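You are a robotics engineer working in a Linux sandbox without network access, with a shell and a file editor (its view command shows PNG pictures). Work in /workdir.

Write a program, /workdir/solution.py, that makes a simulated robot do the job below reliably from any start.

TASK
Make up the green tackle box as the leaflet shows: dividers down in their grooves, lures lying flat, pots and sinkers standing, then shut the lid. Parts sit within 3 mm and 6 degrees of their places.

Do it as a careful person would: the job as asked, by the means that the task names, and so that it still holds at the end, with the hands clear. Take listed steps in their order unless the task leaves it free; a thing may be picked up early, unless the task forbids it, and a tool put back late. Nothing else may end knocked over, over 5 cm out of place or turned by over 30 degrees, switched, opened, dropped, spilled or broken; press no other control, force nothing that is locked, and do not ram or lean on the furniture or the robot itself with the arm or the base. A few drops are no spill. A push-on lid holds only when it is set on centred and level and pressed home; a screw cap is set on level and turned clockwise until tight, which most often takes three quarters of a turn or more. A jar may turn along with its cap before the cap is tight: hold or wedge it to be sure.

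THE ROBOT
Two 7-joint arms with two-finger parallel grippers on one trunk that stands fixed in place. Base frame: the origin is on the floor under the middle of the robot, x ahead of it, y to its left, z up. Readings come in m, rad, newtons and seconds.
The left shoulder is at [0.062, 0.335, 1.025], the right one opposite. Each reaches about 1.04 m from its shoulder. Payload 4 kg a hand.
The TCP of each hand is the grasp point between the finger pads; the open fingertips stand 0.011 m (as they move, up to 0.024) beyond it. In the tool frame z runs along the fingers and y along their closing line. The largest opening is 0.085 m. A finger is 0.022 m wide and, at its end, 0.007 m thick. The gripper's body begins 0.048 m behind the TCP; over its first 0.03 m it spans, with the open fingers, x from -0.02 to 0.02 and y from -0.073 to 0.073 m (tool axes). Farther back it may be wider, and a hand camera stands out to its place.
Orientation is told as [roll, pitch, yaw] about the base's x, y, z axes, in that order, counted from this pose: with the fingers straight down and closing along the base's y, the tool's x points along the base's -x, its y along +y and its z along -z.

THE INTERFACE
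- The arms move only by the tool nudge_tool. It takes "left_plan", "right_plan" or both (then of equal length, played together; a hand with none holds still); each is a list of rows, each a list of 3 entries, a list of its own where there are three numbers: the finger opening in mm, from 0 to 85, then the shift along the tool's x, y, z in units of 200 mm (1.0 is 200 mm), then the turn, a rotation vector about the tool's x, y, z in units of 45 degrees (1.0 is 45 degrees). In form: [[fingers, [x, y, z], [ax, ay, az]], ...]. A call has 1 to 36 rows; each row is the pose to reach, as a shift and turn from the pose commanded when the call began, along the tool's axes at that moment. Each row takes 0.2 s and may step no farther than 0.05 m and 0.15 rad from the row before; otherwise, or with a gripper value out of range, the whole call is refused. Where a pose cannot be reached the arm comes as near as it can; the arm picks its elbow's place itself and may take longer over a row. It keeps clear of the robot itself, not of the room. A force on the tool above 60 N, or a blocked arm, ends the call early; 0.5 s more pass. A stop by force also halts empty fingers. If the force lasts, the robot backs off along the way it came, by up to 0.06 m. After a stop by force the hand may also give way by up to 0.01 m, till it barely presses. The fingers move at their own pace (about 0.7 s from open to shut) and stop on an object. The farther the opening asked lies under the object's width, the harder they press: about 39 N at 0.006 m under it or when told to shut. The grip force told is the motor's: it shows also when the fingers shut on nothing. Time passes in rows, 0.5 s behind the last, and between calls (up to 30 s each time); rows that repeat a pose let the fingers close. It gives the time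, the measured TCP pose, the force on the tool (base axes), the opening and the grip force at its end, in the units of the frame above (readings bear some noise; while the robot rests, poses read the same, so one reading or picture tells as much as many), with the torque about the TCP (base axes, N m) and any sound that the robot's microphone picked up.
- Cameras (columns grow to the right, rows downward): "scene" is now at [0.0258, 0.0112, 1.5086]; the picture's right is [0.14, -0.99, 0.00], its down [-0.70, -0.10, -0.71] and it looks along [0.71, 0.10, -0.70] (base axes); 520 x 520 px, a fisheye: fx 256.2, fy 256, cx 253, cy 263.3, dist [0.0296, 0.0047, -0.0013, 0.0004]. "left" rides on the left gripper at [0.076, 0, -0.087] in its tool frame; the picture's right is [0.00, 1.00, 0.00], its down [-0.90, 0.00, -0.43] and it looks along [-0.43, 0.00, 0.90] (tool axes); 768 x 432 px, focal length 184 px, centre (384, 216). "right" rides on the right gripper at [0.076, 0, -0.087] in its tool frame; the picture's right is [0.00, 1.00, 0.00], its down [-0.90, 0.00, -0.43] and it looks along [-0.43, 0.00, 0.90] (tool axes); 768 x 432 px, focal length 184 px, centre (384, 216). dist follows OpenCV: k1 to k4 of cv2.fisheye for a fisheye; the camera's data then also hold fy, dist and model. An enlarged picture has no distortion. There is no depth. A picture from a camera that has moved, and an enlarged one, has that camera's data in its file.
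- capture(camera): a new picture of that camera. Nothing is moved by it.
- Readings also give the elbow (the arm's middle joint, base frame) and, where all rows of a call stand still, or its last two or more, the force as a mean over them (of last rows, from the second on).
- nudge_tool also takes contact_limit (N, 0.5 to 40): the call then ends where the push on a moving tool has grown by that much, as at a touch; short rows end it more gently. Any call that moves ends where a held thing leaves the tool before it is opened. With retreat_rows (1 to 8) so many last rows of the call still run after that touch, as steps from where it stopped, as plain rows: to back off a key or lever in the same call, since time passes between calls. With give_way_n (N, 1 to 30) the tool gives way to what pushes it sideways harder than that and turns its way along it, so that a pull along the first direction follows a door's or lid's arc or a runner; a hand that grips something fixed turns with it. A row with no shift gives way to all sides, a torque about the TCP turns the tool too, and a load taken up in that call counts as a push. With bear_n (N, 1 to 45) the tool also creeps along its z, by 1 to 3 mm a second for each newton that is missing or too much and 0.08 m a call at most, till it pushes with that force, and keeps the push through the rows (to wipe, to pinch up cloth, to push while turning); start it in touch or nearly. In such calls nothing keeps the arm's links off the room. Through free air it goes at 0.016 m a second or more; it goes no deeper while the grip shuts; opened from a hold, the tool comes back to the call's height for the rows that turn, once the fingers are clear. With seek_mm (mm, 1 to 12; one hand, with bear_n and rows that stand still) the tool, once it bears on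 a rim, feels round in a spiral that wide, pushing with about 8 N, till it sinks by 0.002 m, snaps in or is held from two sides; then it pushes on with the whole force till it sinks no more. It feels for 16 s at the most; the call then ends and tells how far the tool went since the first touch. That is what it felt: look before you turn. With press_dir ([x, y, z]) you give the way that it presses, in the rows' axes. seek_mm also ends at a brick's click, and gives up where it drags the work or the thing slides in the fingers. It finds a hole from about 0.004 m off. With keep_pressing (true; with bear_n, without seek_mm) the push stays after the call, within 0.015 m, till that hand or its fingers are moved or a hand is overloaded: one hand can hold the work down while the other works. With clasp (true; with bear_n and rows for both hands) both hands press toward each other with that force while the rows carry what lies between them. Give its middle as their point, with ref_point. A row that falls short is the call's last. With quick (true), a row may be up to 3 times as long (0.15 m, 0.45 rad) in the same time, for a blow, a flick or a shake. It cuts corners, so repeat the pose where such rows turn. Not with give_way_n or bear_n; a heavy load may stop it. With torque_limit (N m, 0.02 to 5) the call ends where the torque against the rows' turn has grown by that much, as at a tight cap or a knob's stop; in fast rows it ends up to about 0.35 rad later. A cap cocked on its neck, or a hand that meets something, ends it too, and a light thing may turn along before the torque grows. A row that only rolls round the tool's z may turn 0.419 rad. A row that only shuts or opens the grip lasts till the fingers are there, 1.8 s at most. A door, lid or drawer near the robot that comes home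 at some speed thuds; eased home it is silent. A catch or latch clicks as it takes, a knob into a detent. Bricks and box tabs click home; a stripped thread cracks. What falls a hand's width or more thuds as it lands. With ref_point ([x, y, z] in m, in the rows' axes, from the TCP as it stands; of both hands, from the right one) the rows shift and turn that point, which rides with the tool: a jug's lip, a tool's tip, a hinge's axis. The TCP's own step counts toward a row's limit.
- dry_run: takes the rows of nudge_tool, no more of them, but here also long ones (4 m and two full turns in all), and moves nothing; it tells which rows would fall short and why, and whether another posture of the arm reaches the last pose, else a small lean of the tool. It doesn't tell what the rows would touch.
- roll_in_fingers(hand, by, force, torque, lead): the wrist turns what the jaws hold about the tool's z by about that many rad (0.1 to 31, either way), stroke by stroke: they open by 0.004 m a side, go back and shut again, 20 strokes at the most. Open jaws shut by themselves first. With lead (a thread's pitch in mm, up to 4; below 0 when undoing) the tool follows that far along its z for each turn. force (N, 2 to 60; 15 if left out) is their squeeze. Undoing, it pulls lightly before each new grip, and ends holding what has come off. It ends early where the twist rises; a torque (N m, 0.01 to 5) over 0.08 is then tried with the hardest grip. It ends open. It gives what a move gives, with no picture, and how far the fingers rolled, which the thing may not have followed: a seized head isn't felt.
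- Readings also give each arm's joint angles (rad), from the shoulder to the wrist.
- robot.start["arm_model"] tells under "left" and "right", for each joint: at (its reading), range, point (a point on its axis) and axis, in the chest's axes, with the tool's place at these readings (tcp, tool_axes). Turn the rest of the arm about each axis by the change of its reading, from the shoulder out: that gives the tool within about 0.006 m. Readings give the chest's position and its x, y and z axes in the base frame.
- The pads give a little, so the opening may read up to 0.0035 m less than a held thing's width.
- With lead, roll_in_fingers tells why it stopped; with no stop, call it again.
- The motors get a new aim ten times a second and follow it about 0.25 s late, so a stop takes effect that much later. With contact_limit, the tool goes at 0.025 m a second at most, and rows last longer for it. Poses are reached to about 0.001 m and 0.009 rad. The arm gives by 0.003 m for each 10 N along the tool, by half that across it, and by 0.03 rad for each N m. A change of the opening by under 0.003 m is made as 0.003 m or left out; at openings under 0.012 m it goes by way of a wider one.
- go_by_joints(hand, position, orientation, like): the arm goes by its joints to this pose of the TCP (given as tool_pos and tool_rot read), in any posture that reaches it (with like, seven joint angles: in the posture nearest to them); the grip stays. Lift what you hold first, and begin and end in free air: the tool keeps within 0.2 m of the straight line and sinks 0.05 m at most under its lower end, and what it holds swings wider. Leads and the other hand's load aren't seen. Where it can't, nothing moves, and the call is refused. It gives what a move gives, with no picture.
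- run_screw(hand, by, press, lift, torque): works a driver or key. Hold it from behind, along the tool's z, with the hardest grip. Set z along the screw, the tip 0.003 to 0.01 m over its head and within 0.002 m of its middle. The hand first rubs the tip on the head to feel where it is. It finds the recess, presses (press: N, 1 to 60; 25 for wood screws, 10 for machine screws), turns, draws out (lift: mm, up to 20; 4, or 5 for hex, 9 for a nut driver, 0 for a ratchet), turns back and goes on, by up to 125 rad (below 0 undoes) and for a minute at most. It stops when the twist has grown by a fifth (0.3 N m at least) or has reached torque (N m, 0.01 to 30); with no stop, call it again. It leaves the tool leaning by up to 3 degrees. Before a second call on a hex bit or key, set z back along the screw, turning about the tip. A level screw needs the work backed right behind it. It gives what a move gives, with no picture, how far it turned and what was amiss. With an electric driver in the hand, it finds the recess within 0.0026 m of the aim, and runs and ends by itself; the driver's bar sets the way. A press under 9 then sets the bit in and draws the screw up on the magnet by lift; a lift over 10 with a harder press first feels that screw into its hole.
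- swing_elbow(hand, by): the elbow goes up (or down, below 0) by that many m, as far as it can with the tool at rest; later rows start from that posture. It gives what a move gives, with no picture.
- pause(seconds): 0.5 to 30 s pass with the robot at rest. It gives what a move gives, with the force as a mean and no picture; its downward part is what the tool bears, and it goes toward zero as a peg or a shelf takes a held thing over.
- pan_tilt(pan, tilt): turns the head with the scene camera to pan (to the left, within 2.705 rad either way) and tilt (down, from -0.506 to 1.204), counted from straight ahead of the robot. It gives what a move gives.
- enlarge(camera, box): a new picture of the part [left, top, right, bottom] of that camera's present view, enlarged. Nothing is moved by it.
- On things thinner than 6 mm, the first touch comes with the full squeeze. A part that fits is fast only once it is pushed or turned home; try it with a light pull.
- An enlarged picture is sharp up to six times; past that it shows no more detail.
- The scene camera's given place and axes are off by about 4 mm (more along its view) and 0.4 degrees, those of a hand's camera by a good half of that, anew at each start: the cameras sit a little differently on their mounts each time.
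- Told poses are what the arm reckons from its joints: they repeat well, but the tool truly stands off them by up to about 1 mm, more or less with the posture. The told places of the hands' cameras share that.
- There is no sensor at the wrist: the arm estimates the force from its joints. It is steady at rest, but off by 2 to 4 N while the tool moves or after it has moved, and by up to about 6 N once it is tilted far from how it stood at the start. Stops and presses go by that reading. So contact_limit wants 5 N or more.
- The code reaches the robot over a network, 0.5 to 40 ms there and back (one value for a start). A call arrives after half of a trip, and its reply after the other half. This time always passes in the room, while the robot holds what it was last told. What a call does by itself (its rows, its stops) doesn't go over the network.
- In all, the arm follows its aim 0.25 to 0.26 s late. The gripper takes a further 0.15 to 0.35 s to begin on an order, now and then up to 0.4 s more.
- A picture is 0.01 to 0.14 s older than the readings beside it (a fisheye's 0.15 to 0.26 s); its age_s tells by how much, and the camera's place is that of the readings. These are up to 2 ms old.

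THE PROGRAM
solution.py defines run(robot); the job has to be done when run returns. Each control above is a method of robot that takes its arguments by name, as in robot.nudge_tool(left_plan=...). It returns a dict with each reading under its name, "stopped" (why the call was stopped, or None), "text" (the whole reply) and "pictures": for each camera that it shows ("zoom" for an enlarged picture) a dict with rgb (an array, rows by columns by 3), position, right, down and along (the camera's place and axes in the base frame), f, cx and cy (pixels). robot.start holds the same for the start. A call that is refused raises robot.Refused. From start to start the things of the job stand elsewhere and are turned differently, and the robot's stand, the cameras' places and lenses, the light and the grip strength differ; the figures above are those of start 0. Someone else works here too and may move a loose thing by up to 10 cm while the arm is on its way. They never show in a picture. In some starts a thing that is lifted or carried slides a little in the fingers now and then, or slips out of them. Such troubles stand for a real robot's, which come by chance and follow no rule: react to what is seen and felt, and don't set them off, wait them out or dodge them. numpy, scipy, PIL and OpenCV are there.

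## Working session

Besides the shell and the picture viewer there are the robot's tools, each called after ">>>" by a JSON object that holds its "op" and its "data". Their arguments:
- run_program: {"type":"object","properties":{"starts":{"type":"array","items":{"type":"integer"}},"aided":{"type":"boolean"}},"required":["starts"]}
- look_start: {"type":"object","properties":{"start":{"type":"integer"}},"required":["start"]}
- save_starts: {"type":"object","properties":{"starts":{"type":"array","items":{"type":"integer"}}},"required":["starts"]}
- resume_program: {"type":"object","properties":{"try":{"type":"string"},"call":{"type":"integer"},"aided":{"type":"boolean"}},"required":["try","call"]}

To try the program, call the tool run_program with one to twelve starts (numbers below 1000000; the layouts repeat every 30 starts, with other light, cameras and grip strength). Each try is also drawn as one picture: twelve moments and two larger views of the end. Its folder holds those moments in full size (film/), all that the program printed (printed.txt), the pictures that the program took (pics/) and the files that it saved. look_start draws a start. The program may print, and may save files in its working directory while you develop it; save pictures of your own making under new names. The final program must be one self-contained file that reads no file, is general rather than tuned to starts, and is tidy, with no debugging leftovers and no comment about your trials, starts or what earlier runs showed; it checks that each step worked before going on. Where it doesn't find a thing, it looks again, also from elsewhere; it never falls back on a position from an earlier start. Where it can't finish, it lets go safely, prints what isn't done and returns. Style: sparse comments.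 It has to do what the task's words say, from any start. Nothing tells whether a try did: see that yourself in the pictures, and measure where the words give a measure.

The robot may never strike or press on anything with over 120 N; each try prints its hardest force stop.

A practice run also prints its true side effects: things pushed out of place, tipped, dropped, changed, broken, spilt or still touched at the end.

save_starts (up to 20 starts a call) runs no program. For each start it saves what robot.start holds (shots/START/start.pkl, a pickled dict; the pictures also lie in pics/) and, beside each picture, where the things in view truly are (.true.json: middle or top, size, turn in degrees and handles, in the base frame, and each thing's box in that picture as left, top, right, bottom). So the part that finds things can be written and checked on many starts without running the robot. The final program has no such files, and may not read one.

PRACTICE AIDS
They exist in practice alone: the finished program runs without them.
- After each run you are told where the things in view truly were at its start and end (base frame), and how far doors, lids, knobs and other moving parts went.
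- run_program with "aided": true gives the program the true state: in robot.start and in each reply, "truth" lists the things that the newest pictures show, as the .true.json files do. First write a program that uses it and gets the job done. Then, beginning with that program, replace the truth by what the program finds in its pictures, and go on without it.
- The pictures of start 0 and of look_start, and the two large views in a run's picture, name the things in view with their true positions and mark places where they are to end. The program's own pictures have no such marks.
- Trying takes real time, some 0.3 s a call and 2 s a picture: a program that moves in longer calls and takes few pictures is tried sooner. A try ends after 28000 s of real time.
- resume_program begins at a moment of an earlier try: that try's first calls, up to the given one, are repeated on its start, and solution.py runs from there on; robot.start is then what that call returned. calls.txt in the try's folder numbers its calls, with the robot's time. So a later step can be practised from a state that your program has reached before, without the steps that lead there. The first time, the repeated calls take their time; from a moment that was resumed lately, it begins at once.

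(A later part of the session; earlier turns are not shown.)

```bash
cd /workdir && cat src/cd_stray.py src/d_rig.py
```

```text
# ---------------------------------------------------------------- finding what has fallen

class Sight:
    """A hand's view at half size, with the depth of everything that is known to be in it."""

    def __init__(self, view, world):
        self.view, self.log, self.marks = view, view.log[::2, ::2], []
        size = self.log.shape[:2]
        pixels = grid(*map(np.arange, size))[:, ::-1].reshape(size + (2,)) * 2
        self.rays = np.dstack([(pixels - view.centre) / view.f, np.ones(size)]) @ view.camera[:3, :3].T
        lid = lid_pose(world.box, world.lid)
        table, box, rack = map(self.render, (world.floors()[:1], placed(world.box, BOX_BODY), world.rack_body()))
        covers = [placed(thing.T, thing.kind.body) for thing in world.things()] + [view.blockers, placed(lid, LID_OPAQUE)]
        cover = ndimage.minimum_filter(self.render(np.vstack(covers + [placed(card, CARD_BODY[0]) for card in world.cards])), 5)
        self.depth = np.min([table, box, rack, cover], axis=0)
        self.covered = cover <= self.depth
        self.in_box, self.on_rack = box < 9, ndimage.binary_dilation(rack < 9, iterations=2)
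        self.veiled = self.render(placed(lid, LID_BODY)) < self.depth
        self.bare = ~(self.covered | self.in_box | self.on_rack | self.veiled)

    def render(self, blocks):
        depth = np.full(self.rays.shape[:2], 9, np.float32)
        for b in blocks:
            pixels = np.clip(self.view.project(ends(b)) / 2, 0, 1000).astype(int)
            window = np.s_[pixels[:, 1].min():pixels[:, 1].max() + 2, pixels[:, 0].min():pixels[:, 0].max() + 2]
            rays = self.rays[window]
            depth[window] = np.minimum(depth[window], depths(self.view.eye, rays.reshape(-1, 3), b[None]).reshape(rays.shape[:2]))
        return depth

    def evidence(self, kind, grey):
        """One mask for each of the kind's patterns."""
        c, wide = Colours(self.log - grey, int(self.view.f / 22) * 2 + 1), int(self.view.f / 130) + 1
        green = c.chroma * np.cos((c.hue - 150) * DEG)
        dull = green < (0.4 * np.median(green[self.in_box]) if self.in_box.any() else 0)
        metal = (ndimage.binary_erosion(self.in_box) & dull
                 | ~ndimage.binary_dilation(self.in_box, iterations=2 * wide) & (np.abs(c.local) > 0.15)) & (c.chroma < 0.13)
        tan = c.coloured(38, 80, 0.1) & (c.chroma < 0.55)
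        if kind is SINKER:
            brass = c.coloured(0, 65, 0.14)
            large = ndimage.binary_dilation(ndimage.binary_erosion(brass, iterations=wide), iterations=2 * wide)
            return [metal, ndimage.binary_dilation(brass & ~large)]
        if kind is DIVIDER:
            return [tan]
        if kind is POPPER:
            return [(c.light > 0.2) & (c.local > 0.08) & (c.chroma < 0.16), ndimage.binary_fill_holes(c.coloured(*RED.hue, 0.25))]
        vivid = ndimage.binary_fill_holes(c.coloured(*kind.hue, np.where(self.veiled, 0.15, 0.3 if kind.round else 0.45)))
        return [vivid] + {RED: [c.coloured(60, 110, 0.1) & (c.local > 0.15)], YELLOW: [metal], BLUE: [tan]}.get(kind, [])

    def mark(self, kind, grey):
        """Maps how much each pixel speaks for a kind, or against it. Glare tells nothing."""
        doubtful = self.covered | self.on_rack & (kind in (CRANK, YELLOW))
        glare = self.log.min(2) > np.log(180)
        for marked in map(ndimage.binary_closing, self.evidence(kind, grey)):
            inward = ndimage.distance_transform_edt(marked) - ndimage.distance_transform_edt(~marked)
            marks = np.clip(0.2 + inward * 200 / self.view.f, glare - 1.0, np.where(doubtful, 0.1, 1))
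            self.marks.append(marks.astype(np.float32))

    def votes(self, points, pattern=0):
        """The marks at points (sets, points, 3), and which of the points nothing known hides."""
        pixels = (self.view.project(points) / 2).astype(np.float32)
        depth = cv2.remap(self.depth, pixels, None, cv2.INTER_NEAREST)
        seen = ((points - self.view.eye) @ self.view.camera[:3, 2] < depth + MM) & (depth > 0)
        return cv2.remap(self.marks[pattern], pixels, None, cv2.INTER_LINEAR), seen


@functools.cache
def skin(kind, count=200):
    """Points spread evenly over a part, their normals, and the area of each in square mm."""
    hull, random = ConvexHull(kind.cloud), np.random.default_rng(0)
    triangles = kind.cloud[hull.simplices]
    areas = np.linalg.norm(np.cross(*(triangles[:, 1:] - triangles[:, :1]).transpose(1, 0, 2)), axis=1)
    chosen = random.choice(len(areas), 30 * count, p=areas / areas.sum())
    points, normals = (random.dirichlet([1, 1, 1], len(chosen))[:, None] @ triangles[chosen])[:, 0], hull.equations[chosen, :3]
    raised, spread, gaps = points + 3 * MM * normals, [], np.full(len(points), np.inf)
    for _ in range(count):
        spread.append(gaps.argmax())
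        gaps = np.minimum(gaps, np.linalg.norm(raised - raised[spread[-1]], axis=1))
    return points[spread], normals[spread], hull.area / MM ** 2 / count


def patterns(kind):
    """The pieces of skin that show each of a part's colours."""
    points, normals, area = skin(kind)
    x, _, z = points.T / MM
    groups = [(x < 20, 1), (x > 22, 1)] if kind is POPPER else [(z > 19, 1), (z < 19, 0.3)] if kind.form == "pot" else [(z > -1, 1)]
    ring = (np.tile(25 * MM * Z, (6, 1)), np.vstack([np.eye(3), -np.eye(3)]), 25)
    return [(points[group], normals[group], area * weight) for group, weight in groups] + [ring] * (kind is SINKER)


def support(kind, poses, sights, fixed):
    """The area by which the pictures speak for each pose, and its share of all that would show.

    A pose that floats or sticks in something counts less. A sinker's sides mirror the box, and don't count.
    """
    total, whole, turned = 0, 1, poses[:, :3, :3].transpose(0, 2, 1)
    for number, (points, normals, area) in enumerate(patterns(kind)):
        points, normals = points @ turned + poses[:, None, :3, 3], normals @ turned
        for sight in sights:
            marks, seen = sight.votes(points, number)
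            toward = unit(sight.view.eye - poses[:, :3, 3])[..., None]
            shown = area * seen * np.maximum(normals @ toward, 0)[..., 0]
            if kind is SINKER and not number:
                shown *= (normals @ (toward + Z[:, None]))[..., 0] > 1.2
            total, whole = total + (marks * shown).sum(1), whole + shown.sum(1)
    gaps = outside(skin(kind)[0][:60] @ turned + poses[:, None, :3, 3], fixed).min(2, initial=0.03) / MM
    total -= whole * (0.03 * np.maximum(-gaps - 0.5, 0).sum(1).clip(0, 25) + 0.04 * np.maximum(gaps.min(1) - 3, 0))
    return total / len(sights), total / whole


def climb(kind, poses, sights, fixed, free, random):
    """The best supported pose near any of the poses; unless it is free, it only moves on the level."""
    for size in (7, 4.5, 3, 2, 1.3, 0.8):
        best = poses[np.argsort(-support(kind, poses, sights, fixed)[0])[:16]]
        poses = best[random.integers(len(best), size=400)] @ pose(kind.middle)
        steps = size * MM * random.normal(size=(400, 6)) * random.uniform(size=(400, 1)) * [1, 1, free, free, free, 1]
        poses[:, :3, :3] = turn(steps[:, 3:] / np.linalg.norm(kind.cloud[0] - kind.middle)) @ poses[:, :3, :3]
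        poses[:, :3, 3] += steps[:, :3]
        poses = np.vstack([best, poses @ pose(-kind.middle)])
    return poses[support(kind, poses, sights, fixed)[0].argmax()]


def clumps(sights, place, reach):
    """Groups of points round a place at which the pictures agree on one of the colours; the largest of each."""
    axes = [np.arange(-reach, reach, 3 * MM)] * 2 + [np.arange(2, 62, 3) * MM]
    points = (grid(*axes) + [*place[:2], TABLE]).reshape(len(axes[0]), -1, 3)
    for pattern, most in zip(range(len(sights[0].marks)), (4, 2)):
        votes = np.array([marks * seen for marks, seen in (sight.votes(points, pattern) for sight in sights)])
        agreed = (votes > 0.5).sum(0) - (votes < -0.5).sum(0) >= 2
        labels = ndimage.label(agreed.reshape([len(axis) for axis in axes]), np.ones((3, 3, 3)))[0].reshape(agreed.shape)
        sizes = np.bincount(labels[agreed], minlength=1)
        yield from (points[labels == label] for label in np.argsort(-sizes)[:most] if sizes[label] >= 4)


def scattered(kind, clump, rest, floor, random):
    """Many poses in a clump: at rest on the floor, or, with no rest given, lying anyhow."""
    spots = clump[random.integers(len(clump), size=1500)] + random.normal(size=(1500, 3)) * 5 * MM
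    poses = np.tile(np.eye(4), (len(spots), 1, 1))
    if rest is None:
        poses[:, :3, :3], poses[:, :3, 3] = Rotation.random(len(spots), random).as_matrix(), spots
        return poses @ pose(-kind.middle)
    poses[:, :3, :3], poses[:, :3, 3] = turn(np.outer(random.uniform(0, 7, len(spots)), Z)), spots * [1, 1, 0] + floor * Z
    return poses @ rest


def polish(kind, T, views, screens):
    """Fits the outline of a thing that lies anyhow, from a pose that is nearly right."""
    axes = T[:3, {"divider": [0, 1, 2], "lure": [1, 2]}.get(kind.form, [0, 1])].T
    swings = [np.concatenate([np.cross(axis, -T[:3, :3] @ kind.middle), axis]) * 6 * DEG for axis in axes]
    return fit(T, [(view, kind.shape) for view in views], shifts(2 * MM, X, Y, Z) + swings, screens)


def readings(kind, clump, sights, world):
    """The ways in which a part may lie in a clump, each with the price of believing it."""
    middle, random = clump.mean(0), np.random.default_rng(0)
    views, screens, floor = [sight.view for sight in sights], [world.screens()], world.floor_under(middle)
    fixed = np.vstack([world.floors(), world.parts()])
    fixed = fixed[outside(middle, fixed) < (0.03 if kind.round else 0.06)]
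    for rest, price in kind.rests + [(None, 0.1 if kind is DIVIDER else 0.17)]:
        free = rest is None
        T = climb(kind, scattered(kind, clump, rest, floor, random), sights, fixed, free, random)
        trials = [T] if support(kind, T[None], sights, fixed)[1] > 0.1 else []
        if trials and kind is not DIVIDER and (kind.form == "lure" or abs(T[2, 2]) < 0.9):
            length, centre = T[:3, 2 if kind.round else 0], pose(apply(T, kind.middle))
            about = pose(rot=turn(np.pi * (unit(Z - length * length[2]) if free else Z)))
            trials.append(climb(kind, (centre @ about @ inverse(centre) @ T)[None], sights, fixed, free, random))
        for T in trials:
            T, quality = polish(kind, T, views, screens) if free else refit(Thing(kind, T), views, 2.5 * MM, 8 * DEG, screens)
            area, share = np.ravel(support(kind, T[None], sights, fixed))
            thing = Thing(kind, levelled(kind, T), quality, True)
            needless = free and kind is not DIVIDER and any(
                abs(thing.place[2] - floor - other.place[2]) < 4.5 * MM and abs(thing.tilt - other.tilt) < 16 * DEG
                for other in (Thing(kind, rest) for rest, _ in kind.rests))
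            if quality > 0.42 and share > 0.12 and area > (35 if kind.round else 110):
                yield thing, area, price + 0.2 * needless - 0.4 * share


def levelled(kind, T):
    """A lure's outline hardly tells its roll, so it is taken to lie as flat as it can."""
    rolls = [turn(X * a * DEG) for a in range(0, 360, 3)] * (kind.form == "lure")
    return max([T] + [T @ pose(kind.middle, R) @ pose(-kind.middle) for R in rolls], key=lambda T: T[2, 2])


def righted(divider, views, screens):
    """A divider's pose or the flipped one: whichever has the cut corners where the pictures show them."""
    def shown(T):
        T, _ = fit(T, [(view, DIVIDER.shape) for view in views], shifts(MM, X, Y, Z) + turns(2 * DEG, X, Y, Z), screens)
        return fit(T, [(view, DIVIDER.shape[2:]) for view in views], shifts(0.02 * MM, X), screens)[1]

    return max(divider.T, divider.T @ DIVIDER.flip, key=shown)


def locate(kind, views, place, reach, world):
    """The parts of a kind that may lie near a place, in whatever way they have fallen; the likeliest first."""
    sights, found = [Sight(view, world) for view in views], []
    grey = np.median(np.vstack([sight.log[sight.bare] for sight in sights] + [sights[0].log[0]]), axis=0)
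    for sight in sights:
        sight.mark(kind, grey)
    for clump in clumps(sights, place, reach):
        found += readings(kind, clump, sights, world)

    def belief(thing, area, price):
        return thing.quality - price + 0.6 * area / max(a for other, a, _ in found if np.linalg.norm(other.place - thing.place) < 0.03)

    return [thing for thing, _, _ in sorted(found, key=lambda f: -belief(*f))]


# ---------------------------------------------------------------- the robot

class Trouble(Exception):
    """A step didn't go as planned."""


class Blocked(Trouble):
    """The arm can't get to a posture."""


def finger_lines(opening):
    """Sharp edges of both fingers, in the tool's frame."""
    lines = np.array([[(11, 1.6, -33), (11, 1.6, -6)], [(11, 6.7, -32), (11, 6.7, -14)],
                      [(-11, 0.1, -28), (-11, 0.1, -7)], [(7.5, 9.2, -6.7), (7.5, 11, -6.7)],
                      [(11, 0.6, -3), (11, 6, -3)]]) + [0, opening / 2, tip_depth(opening)]
    return [(line * [1, s, 1] * MM, ANY) for s in (-1, 1) for line in lines]


class Rig:
    """Moves the arms and takes pictures."""

    def __init__(self, robot):
        self.robot, self.now = robot, robot.start
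        self.chains = {hand: Chain(robot.start, hand) for hand in HANDS}
        self.asked = {hand: min(85.0, self.width(hand)) for hand in HANDS}
        self.mounts = {hand: inverse(self.tool(hand)) @ View(robot.start["pictures"][hand]).camera for hand in HANDS}
        self.head = None

    def tool(self, hand):
        return pose(self.now[hand + "_tool_pos"],
                    Rotation.from_euler("xyz", self.now[hand + "_tool_rot"]).as_matrix() @ DOWN)

    def joints(self, hand):
        return np.array(self.now[hand + "_joint angles"])

    def width(self, hand):
        return self.now[hand + "_width"] / MM

    def follow(self, hand, poses, touch=None):
        """One row for each pose; tells whether it ended at a touch of so many newtons."""
        steps = inverse(self.tool(hand)) @ np.array(poses)
        rows = [[float(self.asked[hand]), (step[:3, 3] / 0.2).tolist(),
                 (Rotation.from_matrix(step[:3, :3]).as_rotvec() / (45 * DEG)).tolist()] for step in steps]
        try:
            self.now = self.robot.nudge_tool(**{hand + "_plan": rows}, **({"contact_limit": touch} if touch else {}))
        except self.robot.Refused as refusal:
            raise Trouble(str(refusal))
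        stopped = self.now["stopped"]
        if stopped and not (touch and "as was asked" in stopped):
            raise Trouble(stopped)
        return bool(stopped)

    def slide(self, hand, T, stride=0.02, touch=None):
        start = self.tool(hand)
        way, spin = T[:3, 3] - start[:3, 3], Rotation.from_matrix(T[:3, :3] @ start[:3, :3].T).as_rotvec()
        rows = int(min(36, 1 + max(np.linalg.norm(way) / stride, np.linalg.norm(spin) / 0.12)))
        return self.follow(hand, [pose(start[:3, 3] + way * s, turn(spin * s) @ start[:3, :3])
                                  for s in np.arange(1, rows + 1) / rows], touch)

    def nudge(self, hand, by, stride=0.02, touch=None):
        return self.slide(hand, shifted(self.tool(hand), by), stride, touch)

    def approach(self, hand, T, stride=0.02):
        if self.slide(hand, T, stride, touch=10) or np.linalg.norm(self.now[hand + "_force"]) > 14:
            raise Trouble("something is in the fingers' way")

    def settle(self, hand, T, within=0.3 * MM):
        """Goes to T and works off what friction in the joints leaves over."""
        for _ in range(5):
            miss = apply(self.tool(hand), Z * 0.024) - apply(T, Z * 0.024)
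            if np.linalg.norm(miss * [1, 1, 0.5]) < within and apart(self.tool(hand), T)[1] < 0.5 * DEG:
                return
            self.approach(hand, T)
        if apart(self.tool(hand), T)[0] > 2 * MM:
            raise Trouble("the arm falls short")

    def grip(self, hand, opening):
        self.asked[hand] = min(opening, 85)
        self.follow(hand, [self.tool(hand)])
        return self.width(hand)

    def swing(self, hand, q, halvings=3):
        T = self.chains[hand].forward(q)[0][0]
        try:
            self.now = self.robot.go_by_joints(
                hand=hand, position=T[:3, 3].tolist(), like=q.tolist(),
                orientation=Rotation.from_matrix(T[:3, :3] @ DOWN).as_euler("xyz").tolist())
        except self.robot.Refused as refusal:
            if not halvings:
                raise Blocked(str(refusal))
            for stop in ((self.joints(hand) + q) / 2, q):
                self.swing(hand, stop, halvings - 1)
        if self.now["stopped"]:
            raise Blocked(self.now["stopped"])

    def look(self, hand, points):
        """The hand camera's picture of the part of its view that holds the points."""
        camera = self.tool(hand) @ self.mounts[hand]
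        local = apply(inverse(camera), points)
        size = np.array([768, 432])
        pixels = np.clip(size / 2 + 183.5 * local[:, :2] / np.maximum(local[:, 2:], 0.01), 0, size)
        half = size * np.clip((np.ptp(pixels, axis=0) / size).max() / 2, 1 / 12, 0.49)
        middle = np.clip((pixels.min(0) + pixels.max(0)) / 2, half, size - half)
        reply = self.robot.enlarge(camera=hand, box=np.rint([middle - half, middle + half]).astype(int).ravel().tolist())
        return View(reply["pictures"]["zoom"], camera, placed(self.tool(hand), gripper(self.width(hand))))

    def calibrate(self, hand):
        """How well the hand's camera shows the fingers, and how it sits on its mount by that."""
        sights, mount = [], self.mounts[hand]
        for opening in (85, 20):
            width = self.grip(hand, opening)
            view = self.look(hand, apply(self.tool(hand), corners((-11, 11), (-width / 2 - 22, width / 2 + 22), (-20, 30))))
            view.camera, view.blockers = mount, view.blockers[:0]
            sights.append((view, finger_lines(width)))
        moves = shifts(5 * MM, mount[:3, 0], mount[:3, 1]) + shifts(9 * MM, mount[:3, 2])
        fine = [move / 4 for move in moves] + turns(0.1 * DEG, X, Y) + turns(0.4 * DEG, Z)
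        T, quality = max((fit(fit(pose(Z * start * MM), sights, moves)[0], sights, fine) for start in range(-12, 13, 3)),
                         key=lambda f: f[1])
        return quality, inverse(T) @ mount

    def overlook(self, place, half):
        """The scene camera's picture of what lies round a place."""
        if self.head is None:
            self.now = self.robot.pan_tilt(pan=0.0, tilt=0.9)
            self.head = self.robot.capture(camera="scene")["pictures"]["scene"]
        head = self.head
        x, y, z = (np.dot(place - head["position"], head[k]) for k in ("right", "down", "along"))
        angle = np.arctan2(np.hypot(x, y), z)
        middle = [head["cx"], head["cy"]] + unit(np.array([x, y])) * head["f"] * angle * (1 + head["dist"][0] * angle ** 2)
        box = np.clip(np.rint([middle - half, middle + half]), 0, len(head["rgb"]))
        return View(self.robot.enlarge(camera="scene", box=box.astype(int).ravel().tolist())["pictures"]["zoom"])
```

```bash
cd /workdir && cat src/e_plan.py
```

```text
# ---------------------------------------------------------------- planning

SINKER_DROP, LID_OPENING = 6.3 * MM, 24


class World:
    """What stands where. Packed parts are kept by their place in the leaflet, in the box's frame."""

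    def __init__(self):
        self.front = self.wall = self.box = self.lid = self.rack = None
        self.cards, self.loose, self.packed = [], [], {}

    def floors(self):
        table = block((self.front / MM, self.back() / MM), (-1200, self.wall / MM), (TABLE / MM - 40, TABLE / MM))
        return np.vstack([table, placed(self.box, BOX_BODY[0])])

    def back(self):
        return max([self.front + 0.63] + [card[0, 3] + 0.17 for card in self.cards])

    def room(self):
        wall, back = self.wall / MM, self.back() / MM
        return np.vstack([block((-500, 1500), (wall, wall + 300), (0, 2500), 8),
                          block((back, back + 300), (-1500, 1500), (0, 2500), 12),
                          block((-150, 147), (-600, 600), (0, 900), 8), block((-60, 70), (-60, 60), (0, 1600), 20)]
                         + [placed(card, CARD_BODY) for card in self.cards])

    def part(self, slot):
        return Thing(LEAFLET[slot][0], self.box @ self.packed[slot], sure=True)

    def things(self, without=None):
        return [thing for thing in self.loose + [self.part(slot) for slot in self.packed]
                if without is None or thing.kind is not without.kind or apart(thing.T, without.T)[0] > MM]

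    def rack_body(self):
        return RACK_BODY[:0] if self.rack is None else placed(self.rack, RACK_BODY)

    def parts(self, without=None):
        return np.vstack([placed(self.box, BOX_BODY[1:]), self.rack_body()]
                         + [placed(thing.T, thing.kind.body) for thing in self.things(without)])

    def obstacles(self, without=None):
        return np.vstack([self.room(), self.parts(without), placed(lid_pose(self.box, self.lid), LID_BODY)])

    def blocks(self):
        return np.vstack([self.floors(), self.obstacles()])

    def screens(self, without=None):
        """The blocks that can't be seen through."""
        return np.vstack([self.parts(without), placed(lid_pose(self.box, self.lid), LID_OPAQUE)])

    def off_box(self, place):
        """How far outside the box's outline a place lies."""
        return (np.abs(apply(inverse(self.box), place))[:2] - [0.123, 0.0605]).max()

    def veiled(self, place):
        """Whether a place lies under the open lid."""
        x, y, _ = apply(inverse(self.box), place)
        return abs(x) < 0.14 and 0.06 < y < 0.15

    def over_rack(self, place):
        return self.rack is not None and (np.abs(apply(inverse(self.rack), place)[:2]) < [0.1, 0.02]).all()

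    def racked(self, thing):
        return thing.kind is DIVIDER and thing.upright and self.over_rack(thing.place)

    def floor_under(self, place):
        return self.seat(0)[2, 3] if self.off_box(place) < 0 else TABLE + 6 * MM * self.over_rack(place)

    def move_rack(self, T):
        """Where the rack isn't known any more, nor are the dividers in it."""
        for thing in list(filter(self.racked, self.loose)):
            if T is None:
                self.loose.remove(thing)
            else:
                thing.T = T @ inverse(self.rack) @ thing.T
        self.rack = T

    def move_box(self, T):
        for thing in self.loose:
            if self.off_box(thing.place) < 0:
                thing.T = T @ inverse(self.box) @ thing.T
        self.box = T

    def seat(self, slot):
        _, row, number = LEAFLET[slot]
        return self.box @ pose(np.array([groove(number), row * ROW, FLOOR]) * MM)

    def missing(self):
        return Counter(kind for kind, _, _ in LEAFLET) - Counter(thing.kind for thing in self.things())

    def due(self):
        return [slot for slot in range(len(LEAFLET)) if slot not in self.packed]

    def strays(self):
        return [thing for thing in self.loose if self.off_box(thing.place) < 3 * MM]

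    def seating(self, thing):
        """The nearest free slot for a thing, and the pose in that seat which is most like its own."""
        slot = min((slot for slot in self.due() if LEAFLET[slot][0] is thing.kind),
                   key=lambda slot: apart(self.seat(slot), thing.T)[0])
        if thing.kind.round and thing.upright:
            return slot, pose(self.seat(slot)[:3, 3], thing.T[:3, :3])
        return slot, min(spun(self.seat(slot), 180), key=lambda T: apart(T, thing.T)[1])

    def to_open(self, thing):
        """The way from a thing in the box to the middle line of its row, clear of what stands across that."""
        x, y, _ = apply(inverse(self.box), thing.place)
        spot, along = apply(self.box, [x, np.sign(y) * ROW * MM, 12 * MM]), self.box[:3, 0]
        ahead, back = 0.1 * depths(spot, 0.1 * np.array([along, -along]), self.parts(thing))
        wanted = min(0.048, (ahead + back) / 2)
        return (spot - thing.place) * [1, 1, 0] + along * (max(0, wanted - back) - max(0, wanted - ahead))

    def pack(self, thing, slot):
        """A divider's groove tells its place better than a picture does."""
        self.loose.remove(thing)
        self.packed[slot] = inverse(self.box) @ (self.seat(slot) if thing.kind is DIVIDER else thing.T)

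    def unpack(self, slot):
        self.loose.append(self.part(slot))
        del self.packed[slot]
        return self.loose[-1]

    def releases(self, slot):
        """The poses in which a part may be let go at its seat."""
        kind = LEAFLET[slot][0]
        return spun(shifted(self.seat(slot), Z * SINKER_DROP * (kind is SINKER)), 5 if kind.form == "pot" else 180)


class Hold:
    """A way to hold a part: a point of it lies at pad (across, up from the tip); all in mm."""

    def __init__(self, point, rot, width, pad=(0, 0), price=0.0):
        self.width, self.price = width, price
        self.tool = pose((np.array(point) - rot @ [pad[0], 0, tip_depth(width) - pad[1]]) * MM, rot)


def pitched(pitch, heading=0, roll=0):
    return turn(Z * heading * DEG) @ turn(X * roll * DEG) @ turn(Y * pitch * DEG) @ DOWN


PITCHES = (0, 12, -12, 25, -25, 40, -40)


def corner(pitch):
    """The place on a pitched pad's end that is to meet a part: the lower, the more it is pitched."""
    return -11 * np.clip(pitch / 45, -1, 1), 0


def packing_holds(kind):
    """The holds that leave the fingers room at the part's seat."""
    if kind is DIVIDER:
        return [Hold((0, 0, 29.5), pitched(pitch, 90), 2.5, (0, bite - abs(pitch) / 15), price)
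                for pitch in PITCHES for bite, price in ((13, 0), (6, 3))]
    if kind is SINKER:
        return [Hold((0, 0, 13.5), pitched(45), 14, corner(45))]
    if kind.round:
        return [Hold((0, 0, z - abs(pitch) / 30), pitched(pitch), 28, corner(pitch), price)
                for pitch in PITCHES for z, price in ((19, 0), (22.5, 4))]
    return [Hold((12 * (kind is not CRANK), 0, 4.5), pitched(pitch, heading), kind.width, corner(pitch))
            for pitch in PITCHES for heading in (0, 180)]


def all_holds(kind):
    """Every sound pinch on a part, from all sides and with any part of the pads."""
    across, ends, faces = np.eye(3), turn(X * 90 * DEG), turn(Z * 90 * DEG)
    if kind is DIVIDER:
        pinches = [((0, y, z), faces, 2.5, abs(y) / 30) for y in (0, -18, 18) for z in (8, 21.5)]
        pinches += [((0, 0, z), across, 55, 0.5) for z in (5.5, 14.75, 24)]
        pinches += [((0, y, 14.75), ends, 29.5, 0.5 + abs(y) / 30) for y in (0, -15, 15)]
    elif kind is SINKER:
        pinches = [((0, 0, 7), across, 16, 0), ((0, 0, 13), across, 14.5, 1), ((0, 0, 11), ends, 22, 2)]
    elif kind.round:
        pinches = [((0, 0, z), across, 27.5, price) for z, price in ((13, 0), (22, 0.3), (24, 2), (4, 1.5))]
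        pinches += [((x, 0, 13), ends, 26, 0.5 - x / 5) for x in (0, -9)]
    else:
        pinches = [((x, 0, kind.height / 2 / MM), turn(Z * yaw * DEG) @ turn(X * roll * DEG), kind.width,
                    abs(yaw) / 12 + abs(roll) / 10 + abs(x - 10) / 10)
                   for x in (10, 0) for yaw in (0, 25, -25) for roll in (0, 15, -15)]
    pads = [((0, 9), 0), ((0, 5), 0.2), ((0, 2), 0.8), ((7, 4), 0.6), ((-7, 4), 0.6), ((9.5, 1.5), 1.5), ((-9.5, 1.5), 1.5)]
    return [Hold(point, frame @ turn(Y * angle * DEG) @ DOWN @ turn(Z * flip), width, pad, price + extra)
            for point, frame, width, price in pinches for angle in range(0, 360, 15) for flip in (0, np.pi)
            for pad, extra in pads[:2 if width < 3 else None]]


def sliding_holds(kind):
    """Pinches that needn't bear a part's weight: at its top, or on a lure anywhere along it."""
    if kind is SINKER:
        return [Hold((0, 0, 19.8), pitched(pitch), 10.5, corner(pitch)) for pitch in (45, -45)]
    if kind.round:
        return [Hold((0, 0, z), pitched(pitch), 28, corner(pitch), price) for pitch in PITCHES for z, price in ((22, 0), (23.8, 2))]
    points = skin(kind, 600)[0] / MM
    return [Hold((x, 0, 5.5), pitched(pitch, heading), 2 * points[np.abs(points[:, 0] - x) < 11, 1].max(), corner(pitch), abs(x - 8) / 12)
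            for x in np.arange(points[:, 0].min() + 4, points[:, 0].max(), 4) for pitch in (0, 20, -20) for heading in (0, 180)]


def fingertips(point, headings):
    """Shut fingers, set down on a point."""
    return [Hold(point, pitched(pitch, heading), 0, (-11 * np.sign(pitch), 0)) for pitch in PITCHES for heading in headings]


def wall_holds():
    return [Hold((groove(number), -57.5, RIM), pitched(pitch, heading), 7, (0, 7))
            for number in (1.5, 3.5, 4.5, 6.5, 8.5) for pitch in (0, 25, -25) for heading in (0, 180)]


def lid_path(box, opened, along, flip, pitch, lean):
    """Tool poses that straddle the lid's edge: the far finger tips it over, the near one lets it down."""
    path = []
    for angle in [*np.linspace(opened / DEG + 4, 84, 9), *np.linspace(68, 15 - 0.36 * lean, 13)]:
        leaning = turn(X * np.interp(angle, [20, 70], [lean, 0]) * DEG)
        rot = leaning @ turn(Y * pitch * DEG) @ turn(Z * flip * DEG) @ DOWN
        edge = apply(lid_pose(pose(), angle * DEG), np.array([along, 1 - LID_LENGTH, 1]) * MM)
        aside = leaning @ Y * (-10.5 if angle > 75 else 10.5)
        path.append(pose(edge + (aside - rot[:, 2] * (tip_depth(LID_OPENING) - np.interp(angle, [10, 60], [7, 12]))) * MM, rot))
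    return box @ np.array(path)


# How a hand meets a part at pose T: with that opening, from the posture q, which lies at lift above it.
Stance = namedtuple("Stance", "price hand hold T opening lift q")
Move = namedtuple("Move", "price thing pick put")


def cheapest(options):
    return min(filter(None, options), key=lambda option: option.price, default=None)


def lean_price(tools):
    lean = np.arccos(np.clip(-tools[..., 2, 2], -1, 1)) / DEG
    return np.where(lean < 62, (lean / 42) ** 2, np.inf)


class Planner:
    SWIVELS = np.array([0, 0.35, -0.35, 0.7, -0.7, 1.1, -1.1])

    def __init__(self, rig, world):
        self.rig, self.world = rig, world
        self.shunned = {hand: [] for hand in HANDS}

    def supposing(self, **changes):
        """A planner for a world that differs from this one."""
        other = copy.copy(self)
        other.world = copy.copy(self.world)
        vars(other.world).update(changes)
        return other

    def other_arm(self, hand, parked=False):
        other = HANDS[hand == "left"]
        T, links = self.rig.chains[other].links(PARKED if parked else self.rig.joints(other))
        return np.vstack([links[0], placed(T[0], block((-70, 70), (-70, 70), (-240, 25), 25))])

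    def postures(self, hand, paths, fixed):
        """For each path of tool poses, the price and the first posture of the arm's best way along it."""
        chain, count = self.rig.chains[hand], len(self.SWIVELS)
        swivel, q, first = np.tile(self.SWIVELS, len(paths)), None, None
        price, fixed = 0.4 * np.abs(swivel), np.vstack([fixed, self.world.floors(), self.other_arm(hand, parked=True)])
        for T in np.repeat(paths, count, axis=0).transpose(1, 0, 2, 3):
            before = q
            q, sound = chain.solve(T, swivel, q)
            first = q if first is None else first
            gap = clearance(chain.links(q)[1], fixed)
            sound &= (gap > 0) & (np.abs(q[:, 6]) < 2.85) & (np.abs(q[:, 5]) > 0.25) & (q[:, 3] > 0.3)
            if before is not None:
                sound &= np.abs(q - before).max(1) < 1
            for posture in self.shunned[hand]:
                sound &= np.abs(q - posture).max(1) > 0.25
            strain = 6 * np.maximum(0, 0.75 - q[:, 3]) + 2 * np.maximum(0, 0.6 - np.abs(q[:, 5])) + 0.05 * q[:, 6] ** 2
            price += np.where(sound, strain + 60 * (0.03 - gap), np.inf) / paths.shape[1]
        best = price.reshape(-1, count).argmin(1) + count * np.arange(len(paths))
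        return price[best], first[best]

    def stances(self, hold, poses, margins, fixed, body=None, slanted=False):
        """Each hand's best stance at one of the poses, the fingers open by one of the margins (mm)."""
        poses = poses[np.isfinite(lean_price(poses @ hold.tool))]
        shut = placed(poses @ hold.tool, gripper(hold.width))
        room = clearance(shut, self.world.floors()) if len(poses) else np.zeros(0)
        if (room > -MM).any():
            poses, room = (a[(room > -MM) & (clearance(shut, fixed) > 0.2 * MM)] for a in (poses, room))
        if not (room > -MM).any():
            return {}
        tools = poses @ hold.tool
        lifts, price = np.tile(0.07 * Z, (len(poses), 1)), lean_price(tools) + np.maximum(0, 1 - room / MM)
        if slanted:
            lifts, price = np.vstack([lifts, -0.11 * tools[:, :3, 2]]), np.append(price, price + 1)
            poses, tools = np.tile(poses, (2, 1, 1)), np.tile(tools, (2, 1, 1))
        paths = np.repeat(tools[:, None], 6, axis=1)
        paths[..., :3, 3] += lifts[:, None] * np.array([1, 0.7, 0.45, 0.25, 0.1, 0])[:, None]
        gaps = np.array([clearance(placed(paths, gripper(min(85, hold.width + margin))).reshape(len(paths), -1, 16), fixed)
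                         for margin in margins])
        tight = np.where(gaps > 0.2 * MM, 3 / (1 + np.abs(gaps) / MM) - 20 * gaps + 0.7 * np.arange(len(margins))[:, None], np.inf)
        price += tight.min(0)
        if body is not None:
            load = placed(paths[:, :3] @ inverse(hold.tool), body).reshape(len(paths), -1, 16)
            price[clearance(load, fixed) < -1.5 * MM] = np.inf
        free, found = np.flatnonzero(np.isfinite(price)), {}
        for hand in HANDS if len(free) else ():
            strain, q = self.postures(hand, paths[free][:, [0, -1]], fixed)
            best = (strain + price[free]).argmin()
            k = free[best]
            if np.isfinite(strain[best]):
                found[hand] = Stance(strain[best] + price[k], hand, hold, poses[k],
                                     min(85, hold.width + margins[tight[:, k].argmin()]), lifts[k], q[best])
        return found

    def puts(self, kind, hold, targets, fixed):
        boxed = self.world.off_box(targets[0, :3, 3]) < 0
        margin = {"divider": 6.5, "sinker": 4}.get(kind.form, 2) if boxed else 9
        return self.stances(hold, targets, (margin,), fixed, kind.body)

    def move(self, thing, choices, holds):
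        """The cheapest stances in which one hand takes a thing and puts it down, or None.

        Each choice is a stack of poses to put it in; a later one counts only if the earlier ones fail.
        """
        kind, fixed, picks = thing.kind, self.world.obstacles(thing), {}
        poses = spun(thing.T, 15 if kind.round else 180 if kind is DIVIDER else 360)
        first = np.array([hold.price + lean_price(poses @ hold.tool).min() for hold in holds])
        for targets in choices:
            bounds = first + [lean_price(targets @ hold.tool).min() for hold in holds]
            best, least = None, np.inf
            for k in np.argsort(bounds, kind="stable"):
                if bounds[k] >= least - (1.5 if len(holds) > 100 else 0):
                    break
                if k not in picks:
                    picks[k] = self.stances(holds[k], poses, (17, 9, 4), fixed, kind.body, slanted=True)
                puts = self.puts(kind, holds[k], targets, fixed) if picks[k] else {}
                for hand in (hand for hand in puts if hand in picks[k]):
                    price = holds[k].price + picks[k][hand].price + puts[hand].price
                    if price < least:
                        best, least = Move(price, thing, picks[k][hand], puts[hand]), price
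            if best:
                return best

    def fits(self, thing, stance):
        """Whether the fingers still have room where the thing has turned out to be."""
        path = np.array([shifted(thing.T @ stance.hold.tool, share * stance.lift) for share in (0, 0.15, 0.35)])
        return clearance(placed(path, gripper(stance.opening)), self.world.obstacles(thing)).min() > 0

    def pack(self, thing, slot):
        return self.move(thing, [self.world.releases(slot)], packing_holds(thing.kind)) if thing.upright else None

    def relay(self, thing):
        """A move that stands a thing in the open, or at least lays it there; or None."""
        return self.move(thing, self.rests(thing), packing_holds(thing.kind) + all_holds(thing.kind))

    def ahead(self, slot, loose=()):
        """A planner for the time when a slot's turn has come."""
        seats = [inverse(self.world.box) @ self.world.seat(before) for before in range(slot)]
        return self.supposing(loose=list(loose), packed=dict(enumerate(seats)))

    def gets(self, thing):
        """Whether a thing can be picked up when its turn has come, even if the lid hangs a little lower."""
        slot = self.world.seating(thing)[0]
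        then = self.ahead(slot, [thing]).supposing(lid=self.world.lid + 6 * DEG)
        return bool(then.pack(thing, slot) or not self.world.racked(thing) and then.relay(thing))

    def reaches(self, slot):
        kind, fixed = LEAFLET[slot][0], self.world.obstacles()
        return any(self.puts(kind, hold, self.world.releases(slot), fixed) for hold in packing_holds(kind))

    def reaches_all(self):
        """Whether the box can be filled and shut where it stands."""
        return all(self.ahead(slot).reaches(slot) for slot in range(len(LEAFLET))) and bool(self.lid_way())

    def shove(self, thing, seat):
        """A stance from which the fingers pinch a thing and slide it to a seat, or None."""
        fixed, found = self.world.obstacles(thing), []
        spins = spun(pose(), 15 if thing.kind.round else 360)
        for hold, margin in itertools.product(sliding_holds(thing.kind), (7, 3.5)):
            free = clearance(placed(seat @ spins @ hold.tool, gripper(hold.width + margin)), fixed) > 0.2 * MM
            for stance in self.stances(hold, thing.T @ spins[free], (margin,), fixed).values() if free.any() else ():
                found.append(stance._replace(price=stance.price + hold.price - margin / 3))
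        return cheapest(found)

    def rests(self, thing):
        """Stacks of poses at clear places of the table, the handiest first: standing, then lying."""
        spots = grid(np.arange(self.world.front + 0.09, 0.66, 0.03), np.arange(-0.4, 0.37, 0.04), [TABLE + 0.02])
        gap = clearance(rods(spots, spots + 0.15 * Z, 0)[:, None], self.world.obstacles(thing), 0.11)
        price = np.linalg.norm(spots[:, :2] - [0.47, 0], axis=1) - 5 * gap + 0.5 * np.linalg.norm(spots - thing.place, axis=1)
        kind, kept = thing.kind, []
        for k in np.argsort(price):
            if gap[k] > 0.045 and all(np.linalg.norm(spots[k] - spot) > 0.1 for spot in kept):
                kept.append(spots[k])
        ways = [pose()] + [kind.flip] * (kind.form == "lure")
        return [np.vstack([spun(flat_pose(*spot[:2]), 30) @ rest @ way for way in ways])
                for rest in (pose(), kind.fallen) if rest is not None for spot in kept[:4]]

    def touch(self, T, holds, margin, without=None):
        """The best stance at something that isn't to be lifted, or None."""
        fixed = self.world.obstacles(without)
        return cheapest(stance._replace(price=stance.price + hold.price) for hold in holds
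                        for stance in self.stances(hold, T[None], (margin,), fixed).values())

    def stroke(self, thing, by):
        """A stance of the shut fingertips on top of a thing and their way, which draws or rolls it along; or None."""
        points = apply(thing.T, skin(thing.kind)[0])
        top = np.append(thing.place[:2], points[np.linalg.norm((points - thing.place)[:, :2], axis=1) < 9 * MM, 2].max())
        axis = thing.T[:3, 2 if thing.kind.round else 0]
        rolls = unit(np.cross(axis, Z)) * (thing.kind is not DIVIDER and abs(axis[2]) < 0.7)
        way = by + rolls * (np.clip(2 * by @ rolls, -0.018, 0.018) - by @ rolls)
        way *= min(1, 0.028 / np.linalg.norm(way))
        ahead = unit(by) @ self.world.box[:3, :3]
        holds = [Hold(point, pitched(pitch, heading), 0, (-11 * np.sign(pitch), 0), point @ ahead / 16 + abs(pitch) / 12 + offset)
                 for heading in range(0, 360, 90) for pitch in (0, 20, -20) for x, y in grid((0, 4, -4, 8, -8), (0, 4, -4))
                 for point, offset in [(turn(Z * heading * DEG) @ (x, y, 0), np.hypot(x, y) / 8)] if not (pitch and x)]
        T, fixed = pose(top, self.world.box[:3, :3]), self.world.obstacles(thing)
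        for share in (1, 0.6, 0.3):
            tools = np.array([shifted(T @ hold.tool, share * way - MM * Z) for hold in holds])
            free = clearance(placed(tools, gripper(0)), fixed) > 0.2 * MM
            stance = self.touch(T, itertools.compress(holds, free), 0, thing)
            if stance:
                return stance, share * way

    def box_places(self, toward, most):
        """Free places to draw the box to: the near ones first, and of those the most in the given direction."""
        world = self.world
        others = np.vstack([world.room(), world.rack_body()] + [
            placed(thing.T, thing.kind.body) for thing in world.loose if world.off_box(thing.place) > 0])
        body = np.vstack([BOX_OUTSIDE, placed(lid_pose(pose(), world.lid), LID_BODY)])
        now = clearance(placed(world.box[None], body), others)[0]
        for distance in np.arange(0.044, most, 0.033):
            for way in sorted(spun(pose(), 30)[:, :3, 0], key=lambda way: -way @ toward):
                path = np.array([shifted(world.box, way * distance * share) for share in np.linspace(0.2, 1, 5)])
                on_table = apply(path[-1], corners((-123, 123), (-61, 61), 0))[:, 0].min() > world.front
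                if way @ toward > 0 and on_table and clearance(placed(path, body), others).min() > min(now, 4 * MM):
                    yield path[-1]

    def lid_way(self):
        """The hand, its first posture and the style of the best way to shut the lid; or None."""
        world, found = self.world, []
        styles = list(itertools.product((-60, 60), (0, 180), (0, 20, -20), (25, 0)))
        paths = np.array([lid_path(world.box, world.lid, *style)[[0, 0, 8, 14, 21]] for style in styles])
        paths[:, 0, 2, 3] += 0.05
        price = np.array([(pitch / 20) ** 2 + (lean == 0) for _, _, pitch, lean in styles])
        price[clearance(placed(paths, gripper(LID_OPENING)).reshape(len(paths), -1, 16), world.room()) < 0] = np.inf
        for hand in HANDS:
            strain, q = self.postures(hand, paths, world.room())
            found += zip(strain + price, [hand] * len(q), q, styles)
        least, *way = min(found, key=lambda f: f[0])
        return way if np.isfinite(least) else None

    def lookout(self, place, distance):
        """A hand, and postures in which its camera sees a place from all round, if there are any."""
        fixed, found = self.world.blocks(), []
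        lid = placed(lid_pose(self.world.box, self.world.lid), LID_BODY)
        ways = [pitched(0)] + [pitched(lean, heading) for lean in (17, 34, 50) for heading in range(0, 360, 30)]
        tools = np.array([spun(pose(place - rot[:, 2] * (distance + more), rot), 30) for more in (0, 0.04, 0.09) for rot in ways])
        blind = [np.mean([hidden(eye, place[None], lid) for eye in (ring @ self.rig.mounts["left"])[::2, :3, 3]]) for ring in tools]
        gap = clearance(placed(tools, gripper(85)).reshape(len(tools), -1, 16), fixed)
        price = 3 * lean_price(tools[:, 0]) + 6 * np.array(blind) + 25 * np.linalg.norm(tools[:, 0, :3, 3] - place, axis=1)
        free = np.flatnonzero(gap > 0.012)
        for hand, roll in itertools.product(HANDS, (0, 6)) if len(free) else ():
            strain, q = self.postures(hand, tools[free][:, [roll]], fixed)
            best = (strain + price[free]).argmin()
            found.append((strain[best] + price[free[best]], hand, q[best]))
        price, hand, q = min(found, key=lambda f: f[0], default=(np.inf, None, None))
        return (hand, [np.append(q[:6], roll) for roll in (-2.3, -0.77, 0.77, 2.3)]) if np.isfinite(price) else (None, [])

    def route(self, hand, goal, load):
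        """Postures that lead to the goal without touching anything; load is in the tool's frame."""
        chain, start = self.rig.chains[hand], self.rig.joints(hand)
        fixed = np.vstack([self.world.blocks(), self.other_arm(hand)])
        body = np.vstack([gripper(self.rig.width(hand)), *load])

        def gap(a, b):
            T, links = chain.links(np.linspace(a, b, 2 + int(np.abs(a - b)[:6].max() / 0.03 + abs(a - b)[6] / 0.15)))
            return clearance(np.concatenate([links, placed(T, body)], 1), fixed).min()

        def detours(q):
            T = chain.forward(q)[0][0]
            backed, sound = chain.solve(shifted(T, -0.09 * T[:3, 2])[None], q[2], q[None])
            return [q, *backed[sound], *(q + np.outer([0.15, 0.35], [0, -1, 0, 0, 0, 0, 0])),
                    np.concatenate([q[:1] - 0.5 * q[2], PARKED[1:6], q[6:]])]

        def length(path):
            return sum(np.abs(b - a).max() + 0.5 for a, b in itertools.pairwise(path) if a is not b)

        paths = sorted(([start, a, b, goal] for a in detours(start) for b in detours(goal)), key=length)
        paths += [[start, start, via, goal] for via in goal + np.random.default_rng(0).normal(0, 0.25, (80, 7)) * (np.arange(7) < 4)]
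        ends, best = (gap(start, start), gap(goal, goal)), (-np.inf, None)
        for path in paths:
            needed = np.minimum([ends[0], min(ends) if path[1] is start or path[2] is goal else 1, ends[1]], 0.025) - 3 * MM
            spare = min(gap(a, b) - least for (a, b), least in zip(itertools.pairwise(path), needed))
            best = max(best, (spare, path), key=lambda f: f[0])
            if spare >= 0:
                break
        if best[0] < -0.015:
            raise Blocked("no free way for the arm")
        return [b for a, b in itertools.pairwise(best[1]) if a is not b]
```

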